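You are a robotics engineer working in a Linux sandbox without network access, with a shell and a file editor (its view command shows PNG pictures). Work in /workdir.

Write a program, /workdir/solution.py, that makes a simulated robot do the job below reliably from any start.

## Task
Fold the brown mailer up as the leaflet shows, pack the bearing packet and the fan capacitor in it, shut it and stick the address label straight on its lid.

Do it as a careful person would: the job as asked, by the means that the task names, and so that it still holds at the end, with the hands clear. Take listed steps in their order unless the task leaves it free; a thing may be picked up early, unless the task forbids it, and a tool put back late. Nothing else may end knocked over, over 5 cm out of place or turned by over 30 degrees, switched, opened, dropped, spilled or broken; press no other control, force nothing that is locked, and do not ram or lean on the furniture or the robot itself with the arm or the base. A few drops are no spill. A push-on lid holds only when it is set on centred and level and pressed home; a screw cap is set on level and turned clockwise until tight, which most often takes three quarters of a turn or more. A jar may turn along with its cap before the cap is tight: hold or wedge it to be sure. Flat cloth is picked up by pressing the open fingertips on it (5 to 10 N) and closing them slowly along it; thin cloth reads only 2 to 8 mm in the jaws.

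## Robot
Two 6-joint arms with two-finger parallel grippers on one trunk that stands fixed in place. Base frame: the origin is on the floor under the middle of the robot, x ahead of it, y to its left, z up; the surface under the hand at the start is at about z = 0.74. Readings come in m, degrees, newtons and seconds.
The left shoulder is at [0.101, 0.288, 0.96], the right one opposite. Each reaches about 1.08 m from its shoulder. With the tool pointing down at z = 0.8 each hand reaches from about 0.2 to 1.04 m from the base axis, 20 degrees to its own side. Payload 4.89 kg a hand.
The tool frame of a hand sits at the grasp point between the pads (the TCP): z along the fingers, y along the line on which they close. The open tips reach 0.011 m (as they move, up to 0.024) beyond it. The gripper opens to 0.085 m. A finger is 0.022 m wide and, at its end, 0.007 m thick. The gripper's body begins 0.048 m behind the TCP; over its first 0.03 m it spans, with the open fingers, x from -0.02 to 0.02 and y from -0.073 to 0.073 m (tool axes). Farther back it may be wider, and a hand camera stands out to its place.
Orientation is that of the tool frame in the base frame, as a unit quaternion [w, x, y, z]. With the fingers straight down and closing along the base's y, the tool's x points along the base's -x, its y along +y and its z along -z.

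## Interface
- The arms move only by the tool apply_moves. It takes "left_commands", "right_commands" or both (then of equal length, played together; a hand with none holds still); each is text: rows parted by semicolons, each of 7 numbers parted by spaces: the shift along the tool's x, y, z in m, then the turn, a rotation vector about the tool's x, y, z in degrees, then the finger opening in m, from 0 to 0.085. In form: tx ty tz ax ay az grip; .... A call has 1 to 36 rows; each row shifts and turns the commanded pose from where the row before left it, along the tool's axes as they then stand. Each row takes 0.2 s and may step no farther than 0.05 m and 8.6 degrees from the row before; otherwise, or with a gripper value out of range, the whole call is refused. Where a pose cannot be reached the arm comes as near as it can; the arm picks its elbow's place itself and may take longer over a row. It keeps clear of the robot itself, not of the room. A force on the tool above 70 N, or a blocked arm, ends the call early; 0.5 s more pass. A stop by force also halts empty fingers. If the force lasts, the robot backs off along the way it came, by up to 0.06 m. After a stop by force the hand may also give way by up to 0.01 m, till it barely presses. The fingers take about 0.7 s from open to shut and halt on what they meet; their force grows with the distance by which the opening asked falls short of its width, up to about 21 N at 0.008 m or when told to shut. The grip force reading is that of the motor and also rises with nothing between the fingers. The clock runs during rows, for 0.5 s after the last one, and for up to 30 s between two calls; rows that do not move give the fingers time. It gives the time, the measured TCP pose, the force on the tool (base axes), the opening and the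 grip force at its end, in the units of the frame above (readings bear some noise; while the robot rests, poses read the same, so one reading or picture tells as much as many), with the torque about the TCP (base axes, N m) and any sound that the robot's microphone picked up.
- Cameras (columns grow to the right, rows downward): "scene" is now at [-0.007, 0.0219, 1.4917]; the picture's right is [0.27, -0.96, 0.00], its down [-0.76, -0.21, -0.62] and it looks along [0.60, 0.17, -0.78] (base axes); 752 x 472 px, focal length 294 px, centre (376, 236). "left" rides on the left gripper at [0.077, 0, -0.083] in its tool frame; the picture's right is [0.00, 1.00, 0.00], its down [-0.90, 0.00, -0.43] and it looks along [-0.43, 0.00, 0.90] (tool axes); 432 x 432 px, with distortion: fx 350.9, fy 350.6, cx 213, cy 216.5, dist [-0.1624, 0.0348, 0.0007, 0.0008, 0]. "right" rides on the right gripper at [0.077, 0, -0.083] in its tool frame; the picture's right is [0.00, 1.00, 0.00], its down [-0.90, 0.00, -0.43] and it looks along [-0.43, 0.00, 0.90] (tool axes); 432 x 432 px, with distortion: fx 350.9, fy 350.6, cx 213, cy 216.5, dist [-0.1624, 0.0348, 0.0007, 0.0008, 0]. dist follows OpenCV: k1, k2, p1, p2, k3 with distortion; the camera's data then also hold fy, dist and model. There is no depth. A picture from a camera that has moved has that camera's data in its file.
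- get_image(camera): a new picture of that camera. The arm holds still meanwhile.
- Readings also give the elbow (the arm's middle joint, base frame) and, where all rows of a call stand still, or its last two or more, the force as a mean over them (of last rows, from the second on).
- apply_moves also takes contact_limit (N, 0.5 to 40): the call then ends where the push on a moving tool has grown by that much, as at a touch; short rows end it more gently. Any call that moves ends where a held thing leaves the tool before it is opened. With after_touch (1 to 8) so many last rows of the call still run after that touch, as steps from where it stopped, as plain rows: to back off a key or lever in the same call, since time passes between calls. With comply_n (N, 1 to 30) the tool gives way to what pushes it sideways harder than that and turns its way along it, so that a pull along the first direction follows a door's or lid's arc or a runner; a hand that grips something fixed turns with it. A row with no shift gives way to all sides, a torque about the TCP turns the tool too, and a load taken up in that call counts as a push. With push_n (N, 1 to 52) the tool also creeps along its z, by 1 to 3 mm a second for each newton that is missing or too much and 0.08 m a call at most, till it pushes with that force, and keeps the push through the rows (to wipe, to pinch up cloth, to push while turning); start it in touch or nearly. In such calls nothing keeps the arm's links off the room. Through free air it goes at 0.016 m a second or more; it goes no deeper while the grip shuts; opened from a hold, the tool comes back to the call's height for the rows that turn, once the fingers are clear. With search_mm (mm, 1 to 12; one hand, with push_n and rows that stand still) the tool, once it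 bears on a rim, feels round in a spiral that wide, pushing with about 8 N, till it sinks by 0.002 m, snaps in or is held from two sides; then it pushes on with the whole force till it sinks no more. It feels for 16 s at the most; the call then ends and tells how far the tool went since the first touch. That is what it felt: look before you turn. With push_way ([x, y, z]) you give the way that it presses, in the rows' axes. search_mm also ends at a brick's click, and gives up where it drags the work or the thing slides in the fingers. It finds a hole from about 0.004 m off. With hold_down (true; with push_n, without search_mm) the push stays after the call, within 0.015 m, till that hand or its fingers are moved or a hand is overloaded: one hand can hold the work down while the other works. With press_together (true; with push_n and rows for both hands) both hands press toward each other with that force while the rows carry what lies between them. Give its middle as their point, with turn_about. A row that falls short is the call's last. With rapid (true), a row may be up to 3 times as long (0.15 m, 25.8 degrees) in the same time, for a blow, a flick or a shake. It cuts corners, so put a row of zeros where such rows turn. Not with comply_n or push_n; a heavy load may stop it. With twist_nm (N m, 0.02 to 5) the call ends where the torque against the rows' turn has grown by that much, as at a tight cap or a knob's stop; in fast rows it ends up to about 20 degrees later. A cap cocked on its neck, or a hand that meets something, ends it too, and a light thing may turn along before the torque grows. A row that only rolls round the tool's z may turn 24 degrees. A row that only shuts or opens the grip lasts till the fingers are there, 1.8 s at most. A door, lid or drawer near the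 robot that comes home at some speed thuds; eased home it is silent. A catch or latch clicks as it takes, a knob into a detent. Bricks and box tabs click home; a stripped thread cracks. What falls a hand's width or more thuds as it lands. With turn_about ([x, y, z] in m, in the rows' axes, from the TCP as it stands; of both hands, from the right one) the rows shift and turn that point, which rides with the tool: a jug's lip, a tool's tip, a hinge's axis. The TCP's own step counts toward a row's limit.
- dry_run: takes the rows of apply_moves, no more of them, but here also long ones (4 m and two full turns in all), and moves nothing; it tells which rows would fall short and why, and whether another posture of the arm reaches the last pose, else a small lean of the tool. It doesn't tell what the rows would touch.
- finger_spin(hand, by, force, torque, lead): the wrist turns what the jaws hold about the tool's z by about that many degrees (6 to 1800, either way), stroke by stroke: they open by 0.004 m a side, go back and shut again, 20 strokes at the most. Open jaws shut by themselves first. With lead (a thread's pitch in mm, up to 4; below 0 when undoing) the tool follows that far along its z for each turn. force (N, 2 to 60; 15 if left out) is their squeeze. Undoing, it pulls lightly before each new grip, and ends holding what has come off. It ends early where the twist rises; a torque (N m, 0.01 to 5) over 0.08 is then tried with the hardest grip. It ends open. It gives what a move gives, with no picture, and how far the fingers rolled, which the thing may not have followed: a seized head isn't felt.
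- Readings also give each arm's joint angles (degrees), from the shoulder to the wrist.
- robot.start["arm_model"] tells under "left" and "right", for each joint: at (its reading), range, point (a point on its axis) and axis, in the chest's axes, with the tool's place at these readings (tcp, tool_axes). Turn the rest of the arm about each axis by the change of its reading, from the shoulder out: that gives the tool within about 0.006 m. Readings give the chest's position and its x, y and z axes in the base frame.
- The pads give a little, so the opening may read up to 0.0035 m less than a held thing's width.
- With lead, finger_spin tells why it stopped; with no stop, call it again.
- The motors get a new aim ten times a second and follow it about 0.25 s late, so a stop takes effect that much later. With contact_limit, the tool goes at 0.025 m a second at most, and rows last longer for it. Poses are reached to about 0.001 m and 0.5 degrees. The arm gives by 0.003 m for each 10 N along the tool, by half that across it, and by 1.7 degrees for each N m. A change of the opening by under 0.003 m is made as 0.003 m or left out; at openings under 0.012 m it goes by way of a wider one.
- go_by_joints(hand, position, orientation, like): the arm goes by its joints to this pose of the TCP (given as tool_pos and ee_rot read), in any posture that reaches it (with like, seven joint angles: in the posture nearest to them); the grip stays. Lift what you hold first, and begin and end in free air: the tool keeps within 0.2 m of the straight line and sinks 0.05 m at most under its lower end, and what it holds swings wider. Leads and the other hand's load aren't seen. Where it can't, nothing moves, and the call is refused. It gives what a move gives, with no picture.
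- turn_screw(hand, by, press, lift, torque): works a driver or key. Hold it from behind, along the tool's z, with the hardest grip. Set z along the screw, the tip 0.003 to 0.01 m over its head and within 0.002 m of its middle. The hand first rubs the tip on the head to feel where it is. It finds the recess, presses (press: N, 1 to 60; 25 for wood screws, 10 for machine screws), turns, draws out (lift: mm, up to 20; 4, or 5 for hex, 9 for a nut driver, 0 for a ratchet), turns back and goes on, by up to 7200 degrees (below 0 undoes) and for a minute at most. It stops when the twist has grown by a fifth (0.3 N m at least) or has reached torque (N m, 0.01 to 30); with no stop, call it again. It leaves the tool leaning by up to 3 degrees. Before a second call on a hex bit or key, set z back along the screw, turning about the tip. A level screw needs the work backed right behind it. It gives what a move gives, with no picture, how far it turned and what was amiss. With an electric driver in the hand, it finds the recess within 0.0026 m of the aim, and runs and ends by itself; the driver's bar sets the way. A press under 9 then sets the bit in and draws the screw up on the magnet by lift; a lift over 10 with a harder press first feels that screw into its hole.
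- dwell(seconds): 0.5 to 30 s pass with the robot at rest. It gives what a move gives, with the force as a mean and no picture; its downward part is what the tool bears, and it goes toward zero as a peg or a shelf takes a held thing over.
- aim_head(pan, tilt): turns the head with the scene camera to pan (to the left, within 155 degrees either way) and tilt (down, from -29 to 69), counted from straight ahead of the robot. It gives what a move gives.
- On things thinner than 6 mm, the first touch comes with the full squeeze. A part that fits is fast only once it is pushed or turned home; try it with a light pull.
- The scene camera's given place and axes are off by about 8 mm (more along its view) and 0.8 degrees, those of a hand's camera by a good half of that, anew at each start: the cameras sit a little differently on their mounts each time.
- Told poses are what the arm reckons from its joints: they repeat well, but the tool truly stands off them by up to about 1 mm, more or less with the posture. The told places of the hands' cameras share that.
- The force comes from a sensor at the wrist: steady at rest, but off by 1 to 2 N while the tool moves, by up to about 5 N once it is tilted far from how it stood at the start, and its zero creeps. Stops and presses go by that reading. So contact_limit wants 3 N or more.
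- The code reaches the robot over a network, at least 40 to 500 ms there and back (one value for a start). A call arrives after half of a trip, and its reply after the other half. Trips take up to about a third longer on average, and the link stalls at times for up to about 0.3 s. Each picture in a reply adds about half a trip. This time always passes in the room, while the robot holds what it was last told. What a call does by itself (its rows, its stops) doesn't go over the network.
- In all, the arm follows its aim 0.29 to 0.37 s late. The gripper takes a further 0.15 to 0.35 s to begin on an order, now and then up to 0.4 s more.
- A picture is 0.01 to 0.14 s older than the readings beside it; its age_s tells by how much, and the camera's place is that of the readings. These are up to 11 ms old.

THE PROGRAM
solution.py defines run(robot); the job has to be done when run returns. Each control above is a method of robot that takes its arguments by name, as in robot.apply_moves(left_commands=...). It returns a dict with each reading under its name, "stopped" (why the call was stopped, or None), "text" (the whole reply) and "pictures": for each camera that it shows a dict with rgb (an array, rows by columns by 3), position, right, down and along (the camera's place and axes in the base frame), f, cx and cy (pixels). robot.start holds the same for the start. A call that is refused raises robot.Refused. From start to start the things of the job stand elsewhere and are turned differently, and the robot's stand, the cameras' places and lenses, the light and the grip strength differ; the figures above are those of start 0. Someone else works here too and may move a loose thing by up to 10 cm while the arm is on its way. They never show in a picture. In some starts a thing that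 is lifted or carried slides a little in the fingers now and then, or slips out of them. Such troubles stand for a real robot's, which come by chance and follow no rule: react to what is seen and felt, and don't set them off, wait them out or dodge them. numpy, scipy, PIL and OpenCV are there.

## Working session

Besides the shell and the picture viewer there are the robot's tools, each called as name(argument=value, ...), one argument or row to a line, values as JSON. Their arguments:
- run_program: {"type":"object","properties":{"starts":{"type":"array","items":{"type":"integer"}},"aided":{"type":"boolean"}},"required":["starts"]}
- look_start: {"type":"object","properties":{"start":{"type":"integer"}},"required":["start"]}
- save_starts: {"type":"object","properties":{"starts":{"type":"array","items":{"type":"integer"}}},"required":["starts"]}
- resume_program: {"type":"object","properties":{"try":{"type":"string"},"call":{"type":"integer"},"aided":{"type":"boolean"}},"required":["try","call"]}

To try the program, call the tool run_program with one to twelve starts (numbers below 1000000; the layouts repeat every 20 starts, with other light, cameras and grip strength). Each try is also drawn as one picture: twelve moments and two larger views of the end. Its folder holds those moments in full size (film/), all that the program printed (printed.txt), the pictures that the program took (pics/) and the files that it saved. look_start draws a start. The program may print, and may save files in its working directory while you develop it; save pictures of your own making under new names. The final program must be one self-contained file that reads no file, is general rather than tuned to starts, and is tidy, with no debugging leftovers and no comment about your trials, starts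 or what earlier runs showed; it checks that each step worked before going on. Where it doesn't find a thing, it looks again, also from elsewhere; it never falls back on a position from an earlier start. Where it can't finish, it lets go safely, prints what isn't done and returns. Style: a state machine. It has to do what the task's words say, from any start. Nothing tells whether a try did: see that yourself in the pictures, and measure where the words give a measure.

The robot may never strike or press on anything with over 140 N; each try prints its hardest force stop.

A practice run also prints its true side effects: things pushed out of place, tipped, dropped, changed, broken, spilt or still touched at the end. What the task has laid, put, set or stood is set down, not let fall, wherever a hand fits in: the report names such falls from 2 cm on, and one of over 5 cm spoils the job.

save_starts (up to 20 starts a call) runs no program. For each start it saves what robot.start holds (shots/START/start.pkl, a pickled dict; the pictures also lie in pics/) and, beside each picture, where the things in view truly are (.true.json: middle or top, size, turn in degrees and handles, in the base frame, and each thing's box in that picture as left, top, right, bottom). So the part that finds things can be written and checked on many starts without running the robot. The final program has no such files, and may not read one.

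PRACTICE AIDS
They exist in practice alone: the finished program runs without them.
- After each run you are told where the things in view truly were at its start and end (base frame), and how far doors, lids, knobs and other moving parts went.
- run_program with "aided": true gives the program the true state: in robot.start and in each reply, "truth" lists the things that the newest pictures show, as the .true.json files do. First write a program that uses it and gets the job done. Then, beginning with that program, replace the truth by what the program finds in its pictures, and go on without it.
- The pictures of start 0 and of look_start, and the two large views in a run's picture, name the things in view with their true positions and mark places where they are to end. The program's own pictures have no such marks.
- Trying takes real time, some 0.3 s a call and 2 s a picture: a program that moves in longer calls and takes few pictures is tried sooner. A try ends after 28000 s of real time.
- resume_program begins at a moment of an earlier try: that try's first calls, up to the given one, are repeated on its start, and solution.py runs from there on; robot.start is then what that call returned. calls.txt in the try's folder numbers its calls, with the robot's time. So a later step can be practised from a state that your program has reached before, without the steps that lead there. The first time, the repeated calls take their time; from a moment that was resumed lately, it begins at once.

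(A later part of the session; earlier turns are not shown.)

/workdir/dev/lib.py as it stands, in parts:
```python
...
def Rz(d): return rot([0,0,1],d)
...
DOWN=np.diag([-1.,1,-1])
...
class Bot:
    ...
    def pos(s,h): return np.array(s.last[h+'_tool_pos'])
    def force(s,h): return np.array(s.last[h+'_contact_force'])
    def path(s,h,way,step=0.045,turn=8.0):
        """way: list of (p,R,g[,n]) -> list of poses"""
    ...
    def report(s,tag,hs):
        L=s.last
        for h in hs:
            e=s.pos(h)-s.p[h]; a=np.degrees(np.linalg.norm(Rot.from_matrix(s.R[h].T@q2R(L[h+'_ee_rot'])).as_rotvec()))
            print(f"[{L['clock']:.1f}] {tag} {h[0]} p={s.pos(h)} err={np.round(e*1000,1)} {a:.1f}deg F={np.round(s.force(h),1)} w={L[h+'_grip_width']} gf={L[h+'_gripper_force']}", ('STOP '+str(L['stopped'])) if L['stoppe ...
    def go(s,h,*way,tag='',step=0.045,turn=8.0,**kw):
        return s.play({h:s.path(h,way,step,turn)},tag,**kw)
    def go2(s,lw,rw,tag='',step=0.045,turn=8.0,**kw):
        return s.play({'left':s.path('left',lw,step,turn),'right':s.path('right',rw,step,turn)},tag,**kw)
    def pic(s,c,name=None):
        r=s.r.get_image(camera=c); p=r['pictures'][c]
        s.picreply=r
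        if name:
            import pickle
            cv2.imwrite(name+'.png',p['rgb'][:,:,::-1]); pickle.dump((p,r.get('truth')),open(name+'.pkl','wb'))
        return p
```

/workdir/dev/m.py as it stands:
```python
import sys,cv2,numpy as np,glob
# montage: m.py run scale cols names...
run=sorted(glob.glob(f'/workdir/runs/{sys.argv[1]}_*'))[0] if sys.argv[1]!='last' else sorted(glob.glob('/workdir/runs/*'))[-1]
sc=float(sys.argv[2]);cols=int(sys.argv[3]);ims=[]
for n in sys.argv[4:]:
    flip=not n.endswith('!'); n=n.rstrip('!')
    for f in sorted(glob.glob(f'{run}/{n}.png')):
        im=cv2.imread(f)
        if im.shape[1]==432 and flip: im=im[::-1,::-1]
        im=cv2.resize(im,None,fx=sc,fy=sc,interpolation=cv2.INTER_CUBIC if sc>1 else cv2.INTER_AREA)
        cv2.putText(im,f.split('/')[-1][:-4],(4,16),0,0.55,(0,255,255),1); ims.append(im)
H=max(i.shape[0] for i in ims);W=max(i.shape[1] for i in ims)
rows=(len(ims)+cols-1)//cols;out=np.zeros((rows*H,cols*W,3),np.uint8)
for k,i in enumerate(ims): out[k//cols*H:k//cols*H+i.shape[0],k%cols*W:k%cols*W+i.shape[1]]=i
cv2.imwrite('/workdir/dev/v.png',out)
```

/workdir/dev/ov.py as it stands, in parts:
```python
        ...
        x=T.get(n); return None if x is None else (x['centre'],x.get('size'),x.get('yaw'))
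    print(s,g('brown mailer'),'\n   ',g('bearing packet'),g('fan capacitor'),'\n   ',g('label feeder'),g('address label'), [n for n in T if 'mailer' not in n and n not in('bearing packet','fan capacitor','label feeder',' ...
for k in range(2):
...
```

View /workdir/dev/v1.png

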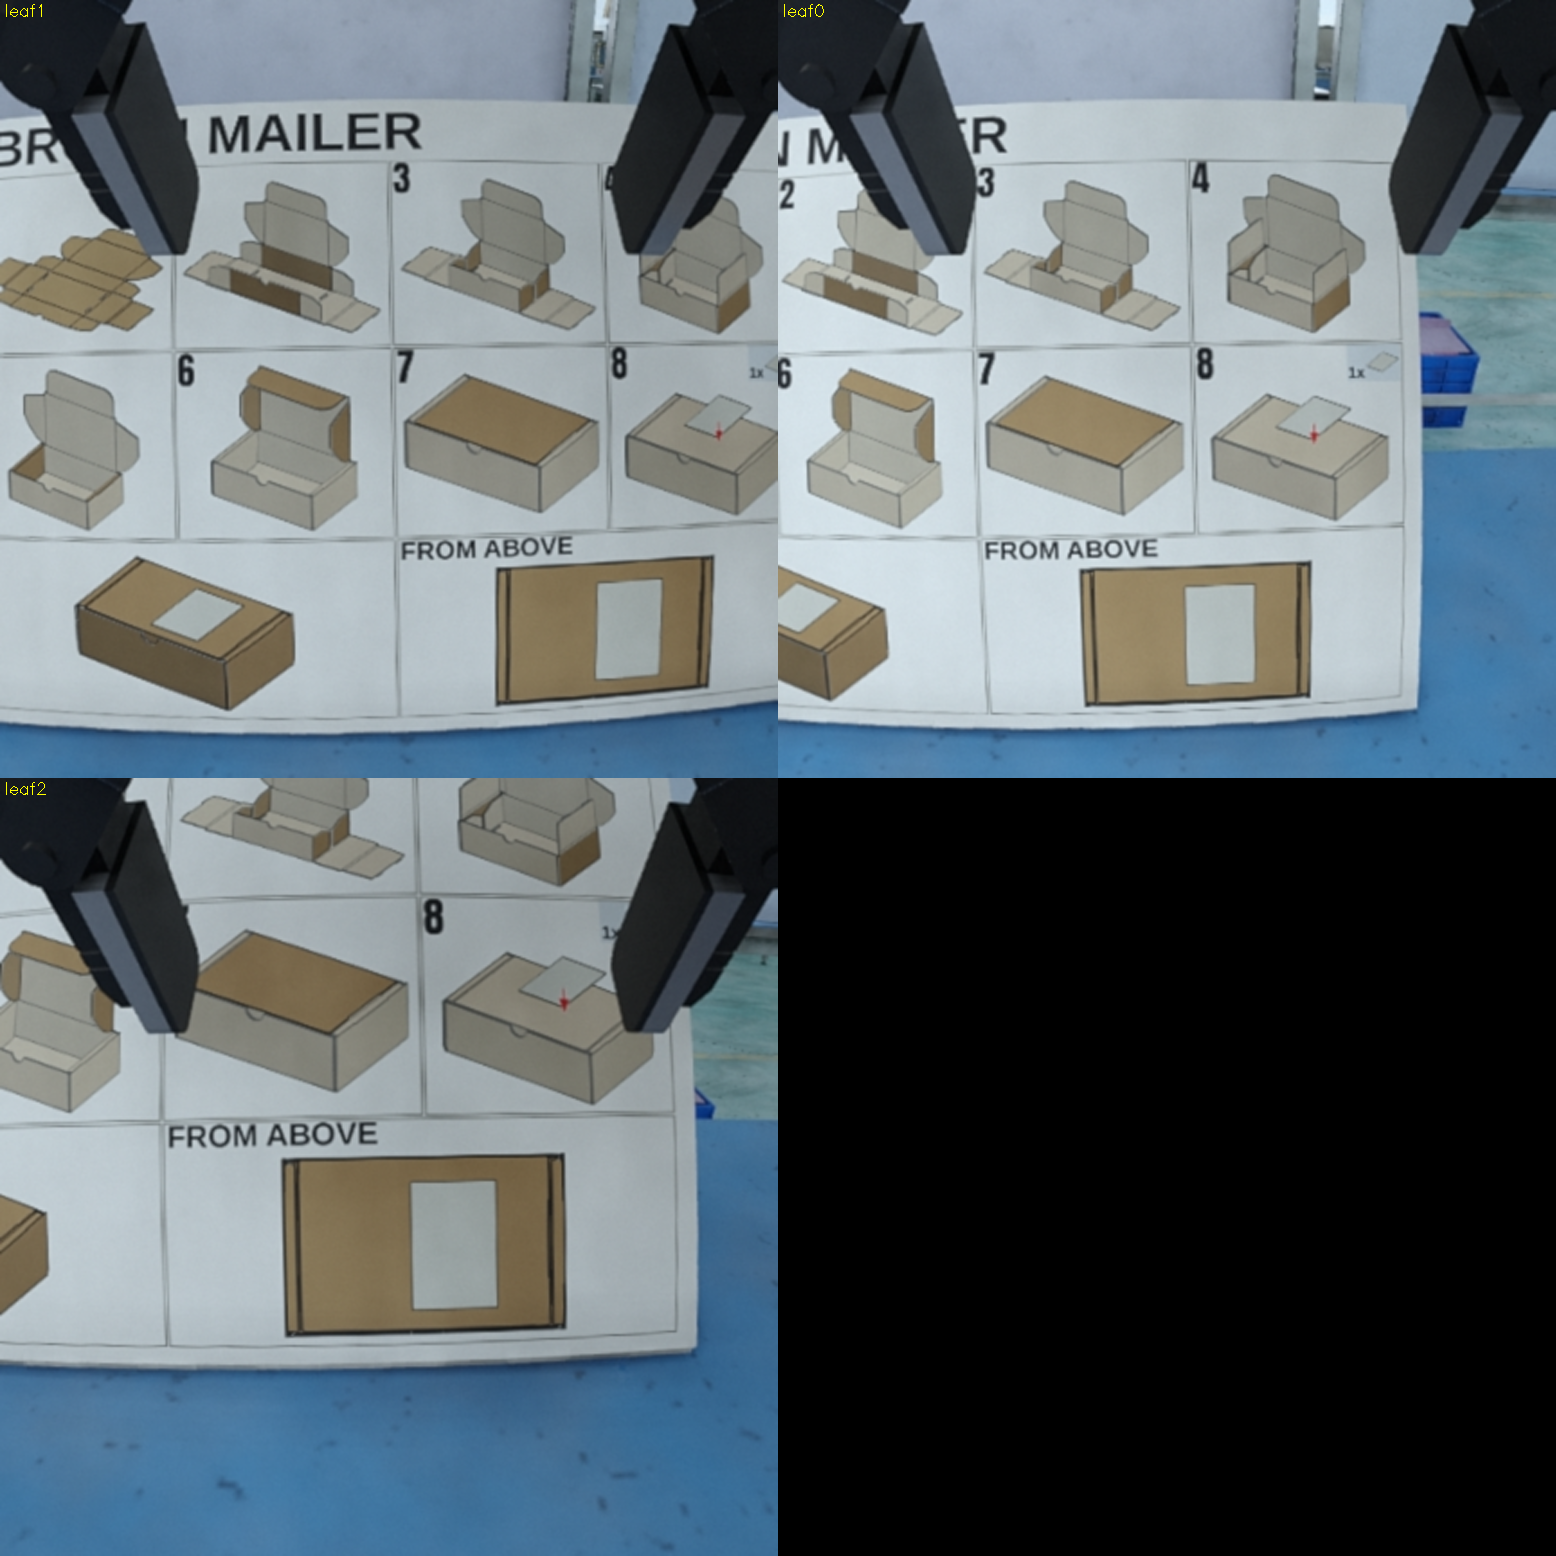

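View /workdir/dev/v.png

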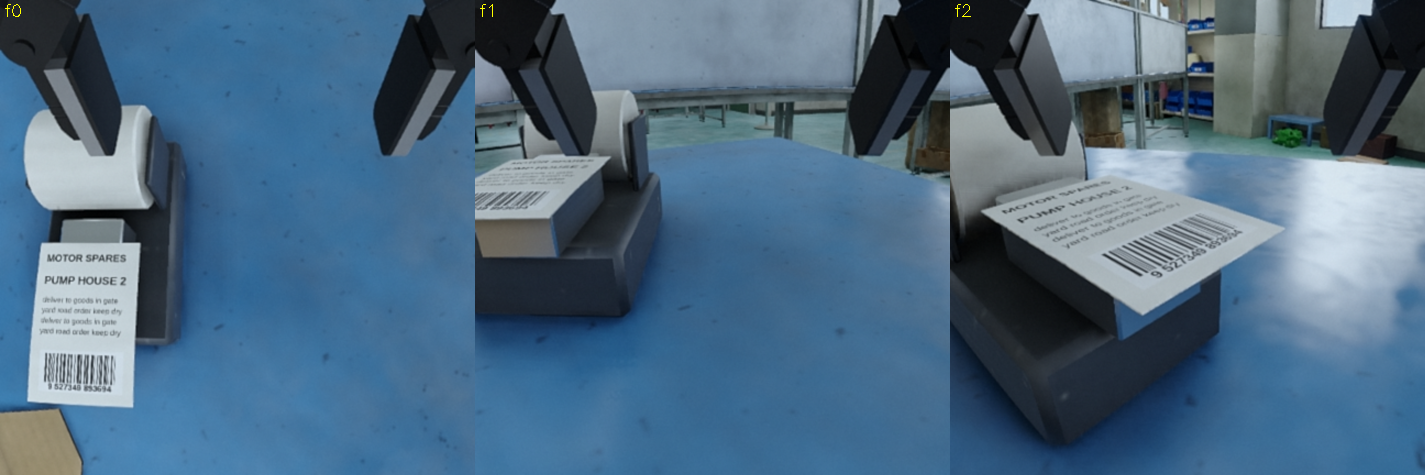

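```bash
cd /workdir; cat >> dev/lib.py <<'E'
def project(pic,P):
    d=np.asarray(P,float)-pic['position']
    z=d@pic['along']; x=d@pic['right']/z; y=d@pic['down']/z
    if 'dist' in pic:
        k1,k2,p1,p2,k3=pic['dist']; r2=np.minimum(x*x+y*y,1.6); f=1+r2*(k1+r2*(k2+r2*k3))
        x,y=x*f+2*p1*x*y+p2*(r2+2*x*x),y*f+p1*(r2+2*y*y)+2*p2*x*y
    return np.stack([pic['cx']+pic['f']*x,pic['cy']+pic.get('fy',pic['f'])*y],-1)
def ortho(pic,c,yaw,ur,vr,z,res):
    u=np.arange(ur[1],ur[0],-res);v=np.arange(vr[1],vr[0],-res)
    U,V=np.meshgrid(u,v,indexing='ij');R=Rz(yaw)
    P=np.stack([U,V,0*U],-1)@R.T+[c[0],c[1],z]
    m=project(pic,P).astype(np.float32)
    return cv2.remap(pic['rgb'],m[...,0],m[...,1],cv2.INTER_CUBIC)
E
cat > dev/o.py <<'E'
import sys; sys.path.insert(0,'/workdir/dev')
from lib import *
import pickle
ims=[]
for n,ur,vr in[('top0',(-0.14,0.14),(0.0,0.24)),('top2',(0.04,0.32),(-0.16,0.16))]:
    p,t=pickle.load(open(f'runs/003_start0/{n}.pkl','rb'))
    res=0.00035
    im=ortho(p,[0.4905,0.082],0.6,ur,vr,0.743,res)[:800].copy()
    for u in np.arange(-0.14,0.33,0.02):
        r=int((ur[1]-u)/res); cv2.line(im,(0,r),(12,r),(255,0,0),1); cv2.putText(im,f'{u*1000:.0f}',(14,r+4),0,0.4,(255,255,0),1)
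    for v in np.arange(-0.24,0.25,0.02):
        c=int((vr[1]-v)/res); cv2.line(im,(c,0),(c,12),(255,0,0),1); cv2.putText(im,f'{v*1000:.0f}',(c-10,24),0,0.4,(255,255,0),1)
        for u in np.arange(-0.14,0.33,0.02): cv2.circle(im,(c,int((ur[1]-u)/res)),1,(255,0,0),-1)
    ims.append(im)
cv2.imwrite('dev/v.png',np.hstack(ims)[:,:,::-1])
import json
# local coordinates of all parts, averaged over the layouts
acc={}
for s in range(20):
  for c in['scene','left','right']:
    T={x['name']:x for x in json.load(open(f'shots/{s}/pics/000_{c}.true.json'))['things']}
    m=T['brown mailer']; R=Rz(m['yaw']+90)
    for n,x in T.items():
        if 'pivot' in x:
            acc.setdefault(n,[]).append(np.r_[R.T@(np.array(x['pivot'])-m['centre']),R.T@(np.array(x['centre'])-m['centre'])])
        if n=='leaflet' and c=='scene': print(s,x)
for n,v in sorted(acc.items()): print(n,len(v),np.round(np.mean(v,0)*1000,1))
E
python3 dev/o.py
```

```text
brown mailer back wall 33 [61.6 -0.2  0.  93.3 -0.1  0. ]
brown mailer front wall 39 [-61.6  -0.1   0.  -92.7   0.    0. ]
brown mailer left back ear 27 [ 93.5  95.    0.   91.6 122.3   0. ]
brown mailer left front ear 36 [-94.1  94.6   0.  -92.  122.2   0. ]
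brown mailer left inner wall 39 [  0.1 168.    0.    0.4 199.2   0. ]
brown mailer left lid wing 18 [182.6  87.1   0.  185.6 110.3   0. ]
brown mailer left outer wall 33 [ -0.1  98.3   0.   -0.  130.1   0. ]
brown mailer left wall top 36 [  0.2 161.4   0.    0.2 164.8   0. ]
brown mailer lid 33 [124.6  -0.1   0.  184.5  -0.2   0. ]
brown mailer right back ear 51 [  93.7  -94.9    0.    91.8 -122.4    0. ]
brown mailer right front ear 45 [ -93.9  -94.9    0.   -91.6 -122.3    0. ]
brown mailer right inner wall 54 [  -0.1 -168.1    0.    -0.3 -199.2    0. ]
brown mailer right lid wing 36 [ 182.9  -86.9    0.   185.6 -110.4    0. ]
brown mailer right outer wall 54 [  -0.1  -98.2    0.    -0.  -130.1    0. ]
brown mailer right wall top 54 [  -0.  -161.3    0.    -0.2 -164.8    0. ]
brown mailer tuck flap 27 [244.3   0.3   0.  272.3   0.2   0. ]
```

View /workdir/dev/v.png

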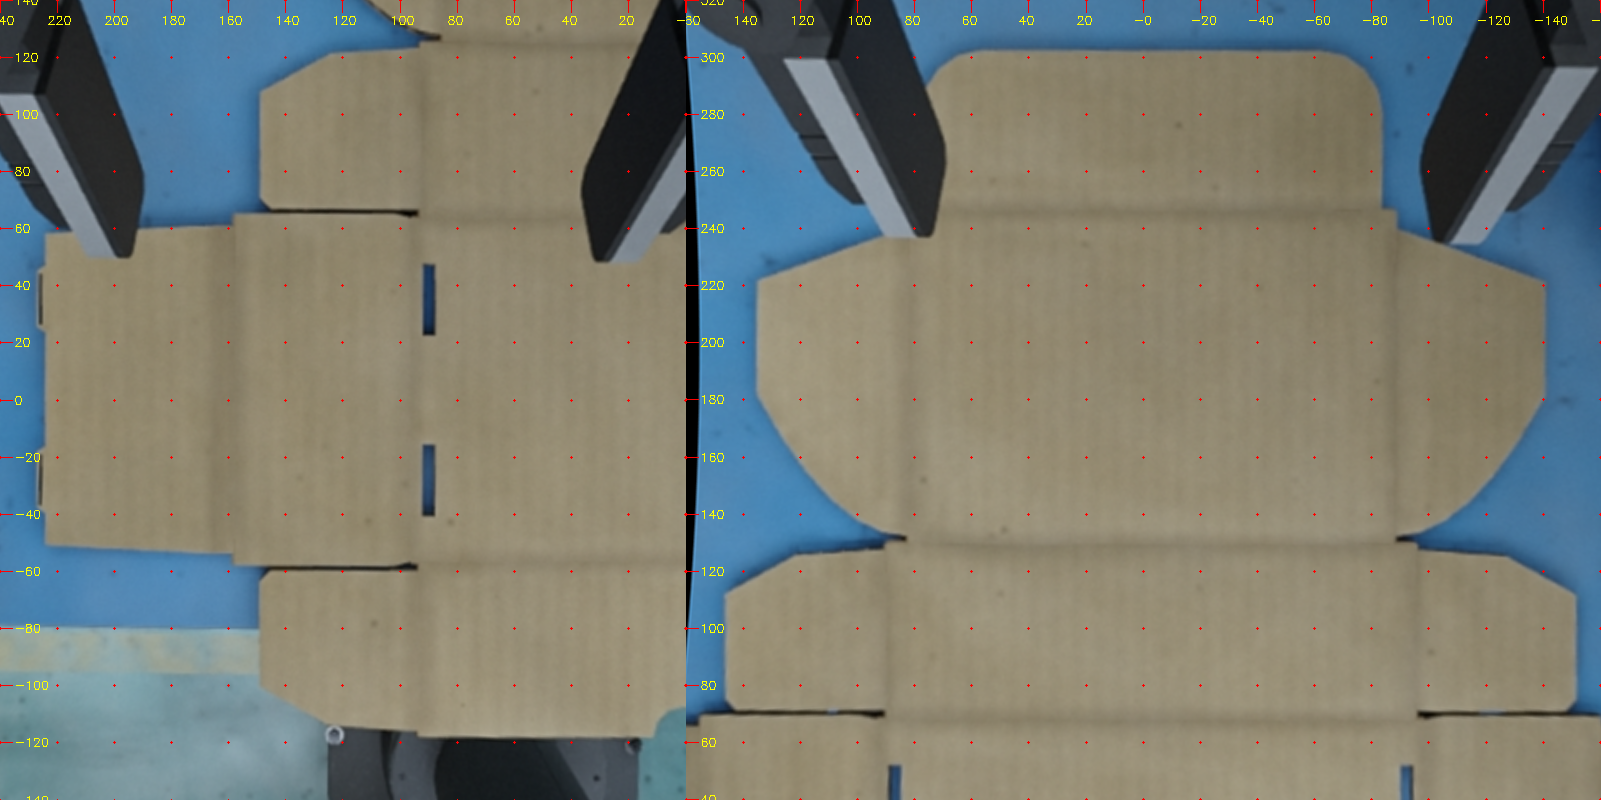

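```bash
cd /workdir; cat >> dev/lib.py <<'E'
SHORT={'front wall':'F','back wall':'B','lid':'lid','tuck flap':'tuck','left outer wall':'Lo','left wall top':'Lt','left inner wall':'Li','right outer wall':'Ro','right wall top':'Rt','right inner wall':'Ri','left front ear':'eLF','right front ear':'eRF','left back ear':'eLB','right back ear':'eRB','left lid wing':'wL','right lid wing':'wR'}
def angles(L):
    t=L.get('truth') or []
    A={SHORT[x['name'][13:]]:x['now'] for x in t if 'now' in x and x['name'][13:] in SHORT}
    m=[x for x in t if x['name']=='brown mailer']
    return ' '.join(f'{k}={A[k]:.0f}' for k in SHORT.values() if k in A)+(f" @{m[0]['centre']} {m[0]['yaw']} t{m[0]['tilt']}" if m else '')
_rep=Bot.report
def _report(s,tag,hs):
    _rep(s,tag,hs)
    if s.last.get('truth'): print('      ',angles(s.last))
Bot.report=_report
E
cat > solution.py <<'E'
import sys; sys.path.insert(0,'/workdir/dev')
from lib import *
def run(robot):
    b=Bot(robot)
    C=np.array([0.4905,0.082,0.74]); RM=Rz(0.6)
    def M(u,v,z): return C+RM@np.array([u,v,z])/1000
    D=RM@DOWN
    b.go2([(M(0,50,100),D,0)],[(M(0,-245,100),D,0)])
    b.go2([(M(0,50,35),)],[(M(0,-245,35),)])
    b.go('left',(M(0,50,20),),contact_limit=4,tag='touchL',step=0.002)
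    b.go('right',(M(0,-245,18),),contact_limit=4,tag='touchR',step=0.002)
    b.last=robot.dwell(seconds=0.5); b.report('dw',['left','right'])
    b.go('left',(b.p['left']-[0,0,0.003],),tag='press')
    z0=(b.p['right'][2]-0.74)*1000+1.5
    b.go('right',(M(0,-245,z0),),tag='up')
    b.go('right',(M(0,-230,z0),),contact_limit=4,tag='edge',step=0.001)
    b.pic('right','e0')
    p=RM.T@(b.p['right']-C)*1000; r=-p[1]-98.2-8
    print(p,r)
    for a in (3,6,10,20,30):
        b.go('right',(M(0,-98.2-8-(r-0.5)*np.cos(np.radians(a)),z0+r*np.sin(np.radians(a))),None,None,4),tag=f'a{a}')
    b.pic('right','e1'); b.pic('left','e2')
    b.go('right',(b.p['right']+[0,-0.03,0],),tag='away')
    b.last=robot.dwell(seconds=5); b.report('dw',['right'])
E
```

```text
(no output)
```

run_program(
  starts=[0],
  aided=true,
)

```text
start 0: the program ran to its end; ended at 30 s after 18 calls; force stops 0; side effects: spares box is still touched; picture: runs/005_start0/film.png
truly, at the start (base frame, m): brown mailer middle [0.49, 0.082, 0.741], turned -89.0 degrees; bearing packet middle [0.679, 0.474, 0.749], turned 154.0 degrees; brown mailer inside top [0.494, 0.082, 0.743], turned -89.0 degrees; fan capacitor middle [0.579, 0.408, 0.749], turned 7.0 degrees; address label middle [0.745, -0.123, 0.81], turned -117.0 degrees; brown mailer right lid wing middle [0.677, -0.027, 0.741], turned to 0.0 degrees (shut 90.0, open 0.0); brown mailer right back ear middle [0.583, -0.04, 0.741], turned to 0.0 degrees (shut 90.0, open 0.0); brown mailer left inner wall middle [0.489, 0.281, 0.741], turned to 0.0 degrees (shut 90.0, open 0.0); label feeder middle [0.794, -0.147, 0.792], turned -117.0 degrees; brown mailer right wall top middle [0.492, -0.083, 0.741], turned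 to 0.0 degrees (shut 90.0, open 0.0); brown mailer right outer wall middle [0.492, -0.048, 0.741], turned to 0.0 degrees (shut 90.0, open 0.0); brown mailer lid middle [0.675, 0.083, 0.741], turned to -0.0 degrees (shut 90.0, open 0.0); brown mailer right inner wall middle [0.492, -0.118, 0.741], turned to 0.0 degrees (shut 90.0, open 0.0); brown mailer left wall top middle [0.489, 0.246, 0.741], turned to 0.0 degrees (shut 90.0, open 0.0); brown mailer back wall middle [0.584, 0.083, 0.741], turned to -0.0 degrees (shut 90.0, open 0.0); brown mailer tuck flap middle [0.763, 0.084, 0.741], turned to -0.0 degrees (shut 90.0, open 0.0)
truly, at the end (base frame, m): brown mailer middle [0.49, 0.082, 0.741], turned -89.0 degrees; brown mailer inside top [0.494, 0.082, 0.743], turned -89.0 degrees; fan capacitor middle [0.579, 0.408, 0.749], turned 7.0 degrees; address label middle [0.745, -0.123, 0.81], turned -117.0 degrees; brown mailer left outer wall middle [0.489, 0.212, 0.742], turned to 0.0 degrees (shut 90.0, open 0.0); brown mailer right inner wall middle [0.492, -0.118, 0.742], turned to 0.0 degrees (shut 90.0, open 0.0); brown mailer front wall middle [0.398, 0.081, 0.741], turned to -0.0 degrees (shut 90.0, open 0.0); brown mailer back wall middle [0.584, 0.083, 0.741], turned to 0.0 degrees (shut 90.0, open 0.0); brown mailer left wall top middle [0.489, 0.246, 0.742], turned to -0.0 degrees (shut 90.0, open 0.0); brown mailer right wall top middle [0.492, -0.083, 0.742], turned to -0.0 degrees (shut 90.0, open 0.0); brown mailer left front ear middle [0.398, 0.203, 0.742], turned to 0.0 degrees (shut 90.0, open 0.0); brown mailer left back ear middle [0.581, 0.205, 0.742], turned to 0.0 degrees (shut 90.0, open 0.0); brown mailer right outer wall middle [0.492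, -0.048, 0.742], turned to 0.0 degrees (shut 90.0, open 0.0); brown mailer left inner wall middle [0.489, 0.281, 0.742], turned to -0.0 degrees (shut 90.0, open 0.0); brown mailer right back ear middle [0.583, -0.04, 0.741], turned to 0.0 degrees (shut 90.0, open 0.0); brown mailer right front ear middle [0.4, -0.042, 0.741], turned to 0.0 degrees (shut 90.0, open 0.0)
truly, parts that move: brown mailer right lid wing turns from 90 (shut) to 0 (open) degrees: 0 at the start, 0 to 0 on the way, 0 at the end; brown mailer right back ear turns from 90 (shut) to 0 (open) degrees: 0 at the start, 0 to 0 on the way, 0 at the end; brown mailer left inner wall turns from 90 (shut) to 0 (open) degrees: 0 at the start, 0 to 0 on the way, -0 at the end; brown mailer right wall top turns from 90 (shut) to 0 (open) degrees: 0 at the start, 0 to 0 on the way, -0 at the end; brown mailer right outer wall turns from 90 (shut) to 0 (open) degrees: 0 at the start, 0 to 0 on the way, 0 at the end; brown mailer lid turns from 90 (shut) to 0 (open) degrees: -0 at the start, -0 to -0 on the way, -0 at the end; brown mailer right inner wall turns from 90 (shut) to 0 (open) degrees: 0 at the start, 0 to 0 on the way, 0 at the end; brown mailer left wall top turns from 90 (shut) to 0 (open) degrees: 0 at the start, 0 to 0 on the way, -0 at the end
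0.4899 0.1318 0.767 ] err=[0. 0. 0.] 0.0deg F=[-0.1 -0.1  0.8] w=0.0 gf=10.9  
[8.9] dw r p=[ 0.4923 -0.1629  0.7637] err=[0. 0. 0.] 0.0deg F=[ 0.  -0.6  0.2] w=0.0 gf=16.3  
       F=-0 B=0 Lo=0 Lt=-0 Li=-0 Ro=-0 Rt=0 Ri=0 eLF=0 eRF=-0 eLB=0 @[0.49, 0.082, 0.741] -89.0 t0
[9.9] press l p=[0.4899 0.1318 0.7668] err=[0.  0.  2.8] 0.0deg F=[-1.6  0.7  8.3] w=0.0 gf=11.0  
       F=-0 B=0 Lo=0 Lt=-0 Li=-0 Ro=0 Rt=-0 Ri=-0 eLF=0 eRF=0 eLB=0 @[0.49, 0.082, 0.741] -89.0 t0
[10.8] up r p=[ 0.4933 -0.1624  0.765 ] err=[ 0.2  0.6 -0.2] 0.0deg F=[-0.6  0.2 -0.1] w=0.0 gf=16.1  
       F=0 B=0 Lo=0 Lt=-0 Li=-0 Ro=0 Rt=-0 Ri=-0 eLF=0 eLB=0 eRB=0 @[0.49, 0.082, 0.741] -89.0 t0
[14.6] edge r p=[ 0.4931 -0.1512  0.7663] err=[ 0.2 -3.2  1.1] 0.2deg F=[-1.1  1.5  2.2] w=0.0 gf=15.4 STOP stopped in row 15 (right hand): the force on the tool changed by as much as was asked; the commanded pose now lies on the row's line, as far along as the tool got 
       F=0 B=0 Lo=0 Lt=-0 Ro=0 Rt=-0 Ri=-0 eLF=0 eRF=0 eLB=0 eRB=0 @[0.49, 0.082, 0.741] -89.0 t0
[   0.1578 -233.2144   26.3   ] 127.01444013473963
[16.3] a3 r p=[ 0.4929 -0.1512  0.7703] err=[-0.  -0.7 -1.5] 0.2deg F=[ 0.  -0.9 -0.4] w=0.0 gf=15.9  
       F=0 B=0 Lo=0 Lt=-0 Ro=0 Rt=-0 Ri=-0 eLF=0 eRF=0 eLB=0 eRB=0 @[0.49, 0.082, 0.741] -89.0 t0
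[17.9] a6 r p=[ 0.493  -0.1505  0.7776] err=[ 0.1 -0.5 -0.9] 0.2deg F=[-0.2 -0.2 -0.1] w=0.0 gf=15.8  
       F=0 B=0 Lo=0 Lt=-0 Ro=0 Rt=-0 Ri=-0 eLF=0 eRF=0 eLB=0 eRB=0 @[0.49, 0.082, 0.741] -89.0 t0
[19.5] a10 r p=[ 0.4932 -0.1494  0.7864] err=[ 0.3 -0.6 -0.9] 0.2deg F=[-0.6 -0.6 -0.5] w=0.0 gf=16.4  
       F=0 B=0 Lo=0 Lt=-0 Ro=0 Rt=-0 Ri=-0 eLF=0 eRF=0 eLB=0 eRB=0 @[0.49, 0.082, 0.741] -89.0 t0
[21.1] a20 r p=[ 0.4928 -0.1441  0.8075] err=[-0.1 -1.  -1.1] 0.2deg F=[ 0.1 -0.7 -1.3] w=0.0 gf=16.3  
       F=0 B=0 Lo=0 Lt=-0 Li=-0 Ro=0 Rt=-0 Ri=0 eLF=0 eLB=0 eRB=0 @[0.49, 0.082, 0.741] -89.0 t0
[22.7] a30 r p=[ 0.4931 -0.134   0.8281] err=[ 0.3 -0.2 -0.6] 0.2deg F=[0.  0.4 0.1] w=0.0 gf=16.0  
       F=0 B=0 Lo=0 Lt=-0 Li=-0 Ro=0 Rt=-0 Ri=0 eLF=0 eLB=0 eRB=0 @[0.49, 0.082, 0.741] -89.0 t0
[24.1] away r p=[ 0.4931 -0.1641  0.8279] err=[ 0.3 -0.3 -0.8] 0.1deg F=[-0.2 -0.3 -0.8] w=0.0 gf=15.9  
       F=0 B=0 Lo=0 Lt=-0 Li=-0 Ro=0 Rt=-0 Ri=0 eLF=0 eLB=0 eRB=0 @[0.49, 0.082, 0.741] -89.0 t0
[29.7] dw r p=[ 0.493  -0.164   0.8278] err=[ 0.2 -0.2 -0.9] 0.2deg F=[-0.3  0.2 -0.9] w=0.0 gf=16.1  
       F=-0 B=0 Lo=0 Lt=-0 Li=-0 Ro=0 Rt=-0 Ri=0 eLF=0 eLB=0 eRB=0 @[0.49, 0.082, 0.741] -89.0 t0
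```

```bash
cd /workdir; cat $(ls -d runs/* | tail -1)/printed.txt; python3 dev/m.py last 1 3 e0 e1 e2
```

```text
[2.3]  l p=[0.4897 0.132  0.8395] err=[-0.3  0.  -0.5] 0.3deg F=[-0.1  0.2  0.7] w=0.0 gf=17.1  
[2.3]  r p=[ 0.4928 -0.1627  0.8392] err=[-0.3  0.3 -0.8] 0.2deg F=[-0.4  0.3 -0.1] w=0.0 gf=16.1  
       F=0 B=-0 Lo=0 Lt=0 Li=0 Ro=0 Rt=0 Ri=0 eLF=-0 eLB=0 eRB=0 @[0.49, 0.082, 0.741] -89.0 t0
[3.5]  l p=[0.4898 0.1316 0.7753] err=[-0.2 -0.4  0.3] 0.2deg F=[ 0.2 -0.2  0.8] w=0.0 gf=17.0  
[3.5]  r p=[ 0.4925 -0.1625  0.7746] err=[-0.6  0.5 -0.4] 0.3deg F=[ 0.1  0.  -0.4] w=0.0 gf=16.4  
       F=0 B=-0 Lo=0 Lt=0 Li=0 Ro=0 Rt=0 Ri=0 eLF=-0 eRF=-0 eLB=0 @[0.49, 0.082, 0.741] -89.0 t0
[5.5] touchL l p=[0.4899 0.1318 0.767 ] err=[-0.1 -0.2  7. ] 0.0deg F=[ 0.1 -0.4  1.1] w=0.0 gf=10.8 STOP stopped in row 7 (left hand): the force on the tool changed by as much as was asked; the commanded pose now lies on the row's line, as far along as the tool got 
       F=0 B=0 Lo=0 Lt=-0 Li=-0 Ro=0 Rt=-0 Ri=-0 eLF=0 eRF=0 eLB=0 @[0.49, 0.082, 0.741] -89.0 t0
[7.8] touchR r p=[ 0.4923 -0.1629  0.7637] err=[-0.8  0.1  5.7] 0.2deg F=[ 0.5 -0.5  0.5] w=0.0 gf=15.5 STOP stopped in row 8 (right hand): the force on the tool changed by as much as was asked; the commanded pose now lies on the row's line, as far along as the tool got 
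       F=-0 B=0 Lo=0 Lt=-0 Li=-0 Ro=-0 Rt=0 Ri=0 eLF=0 eRF=-0 eLB=0 @[0.49, 0.082, 0.741] -89.0 t0
[8.9] dw l p=[0.4899 0.1318 0.767 ] err=[0. 0. 0.] 0.0deg F=[-0.1 -0.1  0.8] w=0.0 gf=10.9  
[8.9] dw r p=[ 0.4923 -0.1629  0.7637] err=[0. 0. 0.] 0.0deg F=[ 0.  -0.6  0.2] w=0.0 gf=16.3  
       F=-0 B=0 Lo=0 Lt=-0 Li=-0 Ro=-0 Rt=0 Ri=0 eLF=0 eRF=-0 eLB=0 @[0.49, 0.082, 0.741] -89.0 t0
[9.9] press l p=[0.4899 0.1318 0.7668] err=[0.  0.  2.8] 0.0deg F=[-1.6  0.7  8.3] w=0.0 gf=11.0  
       F=-0 B=0 Lo=0 Lt=-0 Li=-0 Ro=0 Rt=-0 Ri=-0 eLF=0 eRF=0 eLB=0 @[0.49, 0.082, 0.741] -89.0 t0
[10.8] up r p=[ 0.4933 -0.1624  0.765 ] err=[ 0.2  0.6 -0.2] 0.0deg F=[-0.6  0.2 -0.1] w=0.0 gf=16.1  
       F=0 B=0 Lo=0 Lt=-0 Li=-0 Ro=0 Rt=-0 Ri=-0 eLF=0 eLB=0 eRB=0 @[0.49, 0.082, 0.741] -89.0 t0
[14.6] edge r p=[ 0.4931 -0.1512  0.7663] err=[ 0.2 -3.2  1.1] 0.2deg F=[-1.1  1.5  2.2] w=0.0 gf=15.4 STOP stopped in row 15 (right hand): the force on the tool changed by as much as was asked; the commanded pose now lies on the row's line, as far along as the tool got 
       F=0 B=0 Lo=0 Lt=-0 Ro=0 Rt=-0 Ri=-0 eLF=0 eRF=0 eLB=0 eRB=0 @[0.49, 0.082, 0.741] -89.0 t0
[   0.1578 -233.2144   26.3   ] 127.01444013473963
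[16.3] a3 r p=[ 0.4929 -0.1512  0.7703] err=[-0.  -0.7 -1.5] 0.2deg F=[ 0.  -0.9 -0.4] w=0.0 gf=15.9  
       F=0 B=0 Lo=0 Lt=-0 Ro=0 Rt=-0 Ri=-0 eLF=0 eRF=0 eLB=0 eRB=0 @[0.49, 0.082, 0.741] -89.0 t0
[17.9] a6 r p=[ 0.493  -0.1505  0.7776] err=[ 0.1 -0.5 -0.9] 0.2deg F=[-0.2 -0.2 -0.1] w=0.0 gf=15.8  
       F=0 B=0 Lo=0 Lt=-0 Ro=0 Rt=-0 Ri=-0 eLF=0 eRF=0 eLB=0 eRB=0 @[0.49, 0.082, 0.741] -89.0 t0
[19.5] a10 r p=[ 0.4932 -0.1494  0.7864] err=[ 0.3 -0.6 -0.9] 0.2deg F=[-0.6 -0.6 -0.5] w=0.0 gf=16.4  
       F=0 B=0 Lo=0 Lt=-0 Ro=0 Rt=-0 Ri=-0 eLF=0 eRF=0 eLB=0 eRB=0 @[0.49, 0.082, 0.741] -89.0 t0
[21.1] a20 r p=[ 0.4928 -0.1441  0.8075] err=[-0.1 -1.  -1.1] 0.2deg F=[ 0.1 -0.7 -1.3] w=0.0 gf=16.3  
       F=0 B=0 Lo=0 Lt=-0 Li=-0 Ro=0 Rt=-0 Ri=0 eLF=0 eLB=0 eRB=0 @[0.49, 0.082, 0.741] -89.0 t0
[22.7] a30 r p=[ 0.4931 -0.134   0.8281] err=[ 0.3 -0.2 -0.6] 0.2deg F=[0.  0.4 0.1] w=0.0 gf=16.0  
       F=0 B=0 Lo=0 Lt=-0 Li=-0 Ro=0 Rt=-0 Ri=0 eLF=0 eLB=0 eRB=0 @[0.49, 0.082, 0.741] -89.0 t0
[24.1] away r p=[ 0.4931 -0.1641  0.8279] err=[ 0.3 -0.3 -0.8] 0.1deg F=[-0.2 -0.3 -0.8] w=0.0 gf=15.9  
       F=0 B=0 Lo=0 Lt=-0 Li=-0 Ro=0 Rt=-0 Ri=0 eLF=0 eLB=0 eRB=0 @[0.49, 0.082, 0.741] -89.0 t0
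[29.7] dw r p=[ 0.493  -0.164   0.8278] err=[ 0.2 -0.2 -0.9] 0.2deg F=[-0.3  0.2 -0.9] w=0.0 gf=16.1  
       F=-0 B=0 Lo=0 Lt=-0 Li=-0 Ro=0 Rt=-0 Ri=0 eLF=0 eLB=0 eRB=0 @[0.49, 0.082, 0.741] -89.0 t0
```

View /workdir/dev/v.png

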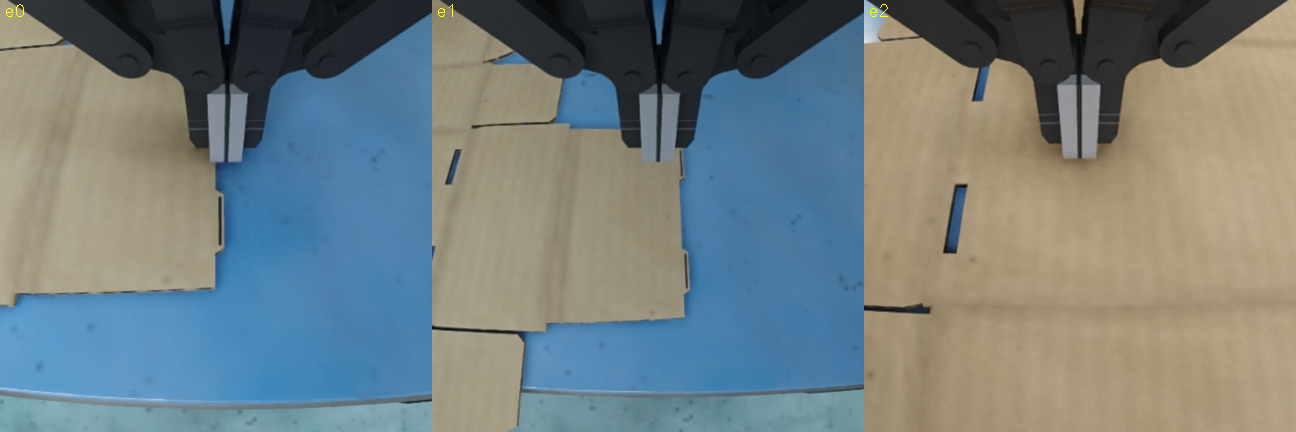

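```bash
cd /workdir; python3 - <<'E'
s=open('dev/lib.py').read()
i=s.index('_rep=Bot.report')
s=s[:i]+'''def log(*a):
    with open('log.txt','a') as f: print(*a,file=f)
def _report(s,tag,hs):
    L=s.last
    if not tag and not L['stopped']: return
    o=f"[{L['clock']:.0f}] {tag}"
    for h in hs:
        e=s.pos(h)-s.p[h]; p=s.pos(h); F=s.force(h)
        if hasattr(s,'RM'): p=s.RM.T@(p-s.C); e=s.RM.T@e; F=s.RM.T@F
        f=lambda v,n=1:','.join(f'{x:.{n}f}' for x in v)
        o+=f" {h[0]}:{f(p*1000)} e={f(e*1000)} F={f(F)}"+(f" w={L[h+'_grip_width']*1000:.1f}" if L[h+'_grip_width']>0 else '')
    if L['stopped']: o+=' STOP'+('' if 'as much as was asked' in L['stopped'] else ' '+L['stopped'][:110])
    for k in L:
        if 'sound' in k or 'hear' in k: o+=f' {k}={L[k]}'
    if L.get('truth'):
        a=angles(L)
        if a!=getattr(s,'_a',None): o+=' | '+a
        s._a=a
    log(o)
Bot.report=_report
def _M(s,u,v,z): return s.C+s.RM@np.array([u,v,z])/1000
def _loc(s,p): return s.RM.T@(p-s.C)*1000
def _dw(s,t,tag='dw',hs=('left','right')):
    s.last=s.r.dwell(seconds=t); s.report(tag,hs)
Bot.M=_M;Bot.loc=_loc;Bot.dw=_dw
def cs(a): return np.cos(np.radians(a))
def sn(a): return np.sin(np.radians(a))
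'''
s=s.replace("for k in SHORT.values() if k in A)","for k in SHORT.values() if k in A and abs(A[k])>0.5)")
open('dev/lib.py','w').write(s)
E
cat > dev/l <<'E'
#!/bin/bash
cat $(ls -d /workdir/runs/* | tail -1)/log.txt
E
chmod +x dev/l
cat > solution.py <<'E'
import sys; sys.path.insert(0,'/workdir/dev')
from lib import *
def run(robot):
    b=Bot(robot)
    b.C=np.array([0.4905,0.082,0.74]); b.RM=Rz(0.6); M=b.M
    D=b.RM@DOWN
    b.go2([(M(30,80,100),D,0)],[(M(-150,-40,100),D,0)])
    b.go2([(M(30,80,35),)],[(M(-150,-40,14),)])
    b.go('left',(M(30,80,23),None,None,4),tag='press')
    b.pic('scene')
    b.go('right',(M(-125,-40,14),),contact_limit=3,tag='edge',step=0.002)
    u=b.loc(b.p['right'])[0]; r=-u-11-61.6
    log('r',r)
    def arc(a,push=0.7,dz=0):
        return (M(-61.6-11-(r-push)*cs(a),-40,14+dz+r*sn(a)),None,None,2)
    b.go('right',arc(0),tag='0')
    for a in(5,10,20,30,45):
        b.go('right',arc(a),tag=f'a{a}')
    b.go('right',(M(-150,-40,55),),tag='away'); b.dw(5,hs=[])
    def push(a,rad=45):
        return (M(-61.6-11-rad*cs(a)-1.5*sn(a),-40,24+1.5+rad*sn(a)-1.5*cs(a)),None,None,2)
    b.go('right',(M(-150,-40,30),),(M(-100,-40,30),),tag='in',step=0.01)
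    for top in(90,105,120,140,160):
        b.go('right',*[push(a) for a in np.arange(80,top+1,5)],tag=f'p{top}')
        b.dw(1,hs=['right'])
        b.go('right',*[push(a) for a in np.arange(top,79,-5)],(M(-150,-40,60),),tag='rel'); b.dw(5,hs=[])
    b.dw(30,hs=[])
E
```

```text
(no output)
```

run_program(
  starts=[0],
  aided=true,
)

```text
start 0: the program ran to its end; ended at 139 s after 35 calls; force stops 0; side effects: spares box is still touched; picture: runs/006_start0/film.png
truly, at the start (base frame, m): brown mailer middle [0.49, 0.082, 0.741], turned -89.0 degrees; bearing packet middle [0.679, 0.474, 0.749], turned 154.0 degrees; brown mailer inside top [0.494, 0.082, 0.743], turned -89.0 degrees; fan capacitor middle [0.579, 0.408, 0.749], turned 7.0 degrees; address label middle [0.745, -0.123, 0.81], turned -117.0 degrees; brown mailer right lid wing middle [0.677, -0.027, 0.741], turned to 0.0 degrees (shut 90.0, open 0.0); brown mailer right back ear middle [0.583, -0.04, 0.741], turned to 0.0 degrees (shut 90.0, open 0.0); brown mailer left inner wall middle [0.489, 0.281, 0.741], turned to 0.0 degrees (shut 90.0, open 0.0); label feeder middle [0.794, -0.147, 0.792], turned -117.0 degrees; brown mailer right wall top middle [0.492, -0.083, 0.741], turned to 0.0 degrees (shut 90.0, open 0.0); brown mailer right outer wall middle [0.492, -0.048, 0.741], turned to 0.0 degrees (shut 90.0, open 0.0); brown mailer lid middle [0.675, 0.083, 0.741], turned to -0.0 degrees (shut 90.0, open 0.0); brown mailer right inner wall middle [0.492, -0.118, 0.741], turned to 0.0 degrees (shut 90.0, open 0.0); brown mailer left wall top middle [0.489, 0.246, 0.741], turned to 0.0 degrees (shut 90.0, open 0.0); brown mailer back wall middle [0.584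, 0.083, 0.741], turned to -0.0 degrees (shut 90.0, open 0.0); brown mailer tuck flap middle [0.763, 0.084, 0.741], turned to -0.0 degrees (shut 90.0, open 0.0)
truly, at the end (base frame, m): brown mailer middle [0.492, 0.082, 0.741], turned -89.0 degrees; bearing packet middle [0.679, 0.474, 0.749], turned 154.0 degrees; fan capacitor middle [0.579, 0.408, 0.749], turned 7.0 degrees; address label middle [0.745, -0.123, 0.81], turned -117.0 degrees; brown mailer left outer wall middle [0.49, 0.212, 0.741], turned to 0.0 degrees (shut 90.0, open 0.0); brown mailer left back ear middle [0.582, 0.206, 0.742], turned to 0.0 degrees (shut 90.0, open 0.0); brown mailer front wall middle [0.4, 0.08, 0.742], turned to 0.0 degrees (shut 90.0, open 0.0); brown mailer left wall top middle [0.49, 0.246, 0.741], turned to -0.0 degrees (shut 90.0, open 0.0); brown mailer back wall middle [0.585, 0.083, 0.741], turned to 0.0 degrees (shut 90.0, open 0.0); brown mailer right front ear middle [0.403, -0.042, 0.742], turned to -0.0 degrees (shut 90.0, open 0.0); brown mailer left inner wall middle [0.489, 0.281, 0.741], turned to 0.0 degrees (shut 90.0, open 0.0); brown mailer left front ear middle [0.399, 0.202, 0.742], turned to 0.0 degrees (shut 90.0, open 0.0); brown mailer left lid wing middle [0.676, 0.195, 0.741], turned to 0.0 degrees (shut 90.0, open 0.0); brown mailer lid middle [0.677, 0.085, 0.741], turned to -0.0 degrees (shut 90.0, open 0.0); brown mailer right outer wall middle [0.495, -0.048, 0.741], turned to -0.0 degrees (shut 90.0, open 0.0); brown mailer right wall top middle [0.495, -0.083, 0.741], turned to -0.0 degrees (shut 90.0, open 0.0)
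truly, parts that move: brown mailer right lid wing turns from 90 (shut) to 0 (open) degrees: 0 at the start, 0 to 0 on the way, 0 at the end; brown mailer right back ear turns from 90 (shut) to 0 (open) degrees: 0 at the start, 0 to 0 on the way, -0 at the end; brown mailer left inner wall turns from 90 (shut) to 0 (open) degrees: 0 at the start, 0 to 0 on the way, 0 at the end; brown mailer right wall top turns from 90 (shut) to 0 (open) degrees: 0 at the start, 0 to 0 on the way, -0 at the end; brown mailer right outer wall turns from 90 (shut) to 0 (open) degrees: 0 at the start, 0 to 0 on the way, -0 at the end; brown mailer lid turns from 90 (shut) to 0 (open) degrees: -0 at the start, -0 to -0 on the way, -0 at the end; brown mailer right inner wall turns from 90 (shut) to 0 (open) degrees: 0 at the start, 0 to 0 on the way, 0 at the end; brown mailer left wall top turns from 90 (shut) to 0 (open) degrees: 0 at the start, 0 to 0 on the way, -0 at the end
```

```bash
cd /workdir; dev/l
```

```text
[5] press l:30.2,80.0,26.5 e=0.2,-0.0,3.5 F=-2.0,0.4,8.8 |  @[0.49, 0.082, 0.741] -89.0 t0
[8] edge r:-135.7,-39.6,14.1 e=-10.7,0.4,0.1 F=0.2,-0.9,-0.1 STOP |  @[0.491, 0.082, 0.741] -89.0 t0
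r 63.121924563919855
[9] 0 r:-134.9,-40.0,13.2 e=0.1,0.0,-0.8 F=-0.8,0.1,0.1 |  @[0.491, 0.082, 0.742] -89.0 t0
[10] a5 r:-134.7,-40.0,19.3 e=0.1,0.0,-0.2 F=-0.5,0.7,-0.8
[11] a10 r:-133.7,-39.8,24.4 e=0.3,0.2,-0.6 F=-2.0,0.5,0.2 |  @[0.492, 0.082, 0.742] -89.0 t0
[13] a20 r:-131.7,-40.0,35.2 e=-0.5,-0.0,-0.4 F=-0.3,0.0,-0.2 |  @[0.492, 0.082, 0.741] -89.0 t0
[14] a30 r:-126.9,-40.0,45.0 e=-0.3,0.0,-0.6 F=0.0,0.7,-1.3
[15] a45 r:-117.0,-40.2,58.6 e=-0.3,-0.2,-0.0 F=-0.1,0.9,-0.4
[16] away r:-150.0,-40.5,54.7 e=-0.0,-0.5,-0.3 F=0.2,-0.6,-0.3
[22] dw
[24] in r:-99.8,-40.2,29.7 e=0.2,-0.2,-0.3 F=-0.1,-0.4,0.1
[26] p90 r:-74.1,-39.9,70.7 e=-0.0,0.1,0.2 F=-0.7,-0.1,-0.7
[28] dw r:-74.2,-40.0,70.6 e=-0.1,-0.0,0.1 F=-0.5,0.0,-0.5
[30] rel r:-150.1,-40.5,59.5 e=-0.1,-0.5,-0.5 F=-0.6,-0.1,-0.3
[36] dw
[39] p105 r:-62.4,-39.9,69.0 e=-0.0,0.1,-0.4 F=-0.3,0.3,-0.1
[41] dw r:-62.4,-39.9,69.1 e=-0.0,0.1,-0.3 F=-0.2,0.2,0.2
[44] rel r:-149.8,-40.6,60.1 e=0.2,-0.6,0.1 F=-0.4,-0.1,-0.6
[50] dw
[54] p120 r:-52.0,-39.9,65.4 e=-0.6,0.1,0.2 F=-0.6,-0.5,0.1
[56] dw r:-52.1,-39.9,65.3 e=-0.7,0.1,0.1 F=-0.8,-0.4,0.1
[61] rel r:-149.7,-40.2,59.3 e=0.3,-0.2,-0.7 F=0.6,-0.1,-0.4
[66] dw
[72] p140 r:-39.5,-40.3,55.8 e=-0.4,-0.3,0.2 F=-1.0,0.1,0.5
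[74] dw r:-39.5,-40.3,55.8 e=-0.4,-0.3,0.2 F=-0.9,0.1,0.6
[80] rel r:-149.9,-39.9,59.8 e=0.1,0.1,-0.2 F=0.5,0.5,-0.8
[86] dw
[94] p160 r:-31.1,-39.8,42.6 e=-0.3,0.2,0.3 F=-1.1,0.4,0.0
[95] dw r:-31.2,-39.8,42.5 e=-0.4,0.2,0.2 F=-1.2,0.3,-0.1
[103] rel r:-150.0,-40.6,59.4 e=-0.0,-0.6,-0.6 F=0.3,0.5,-0.4
[109] dw
[139] dw
```

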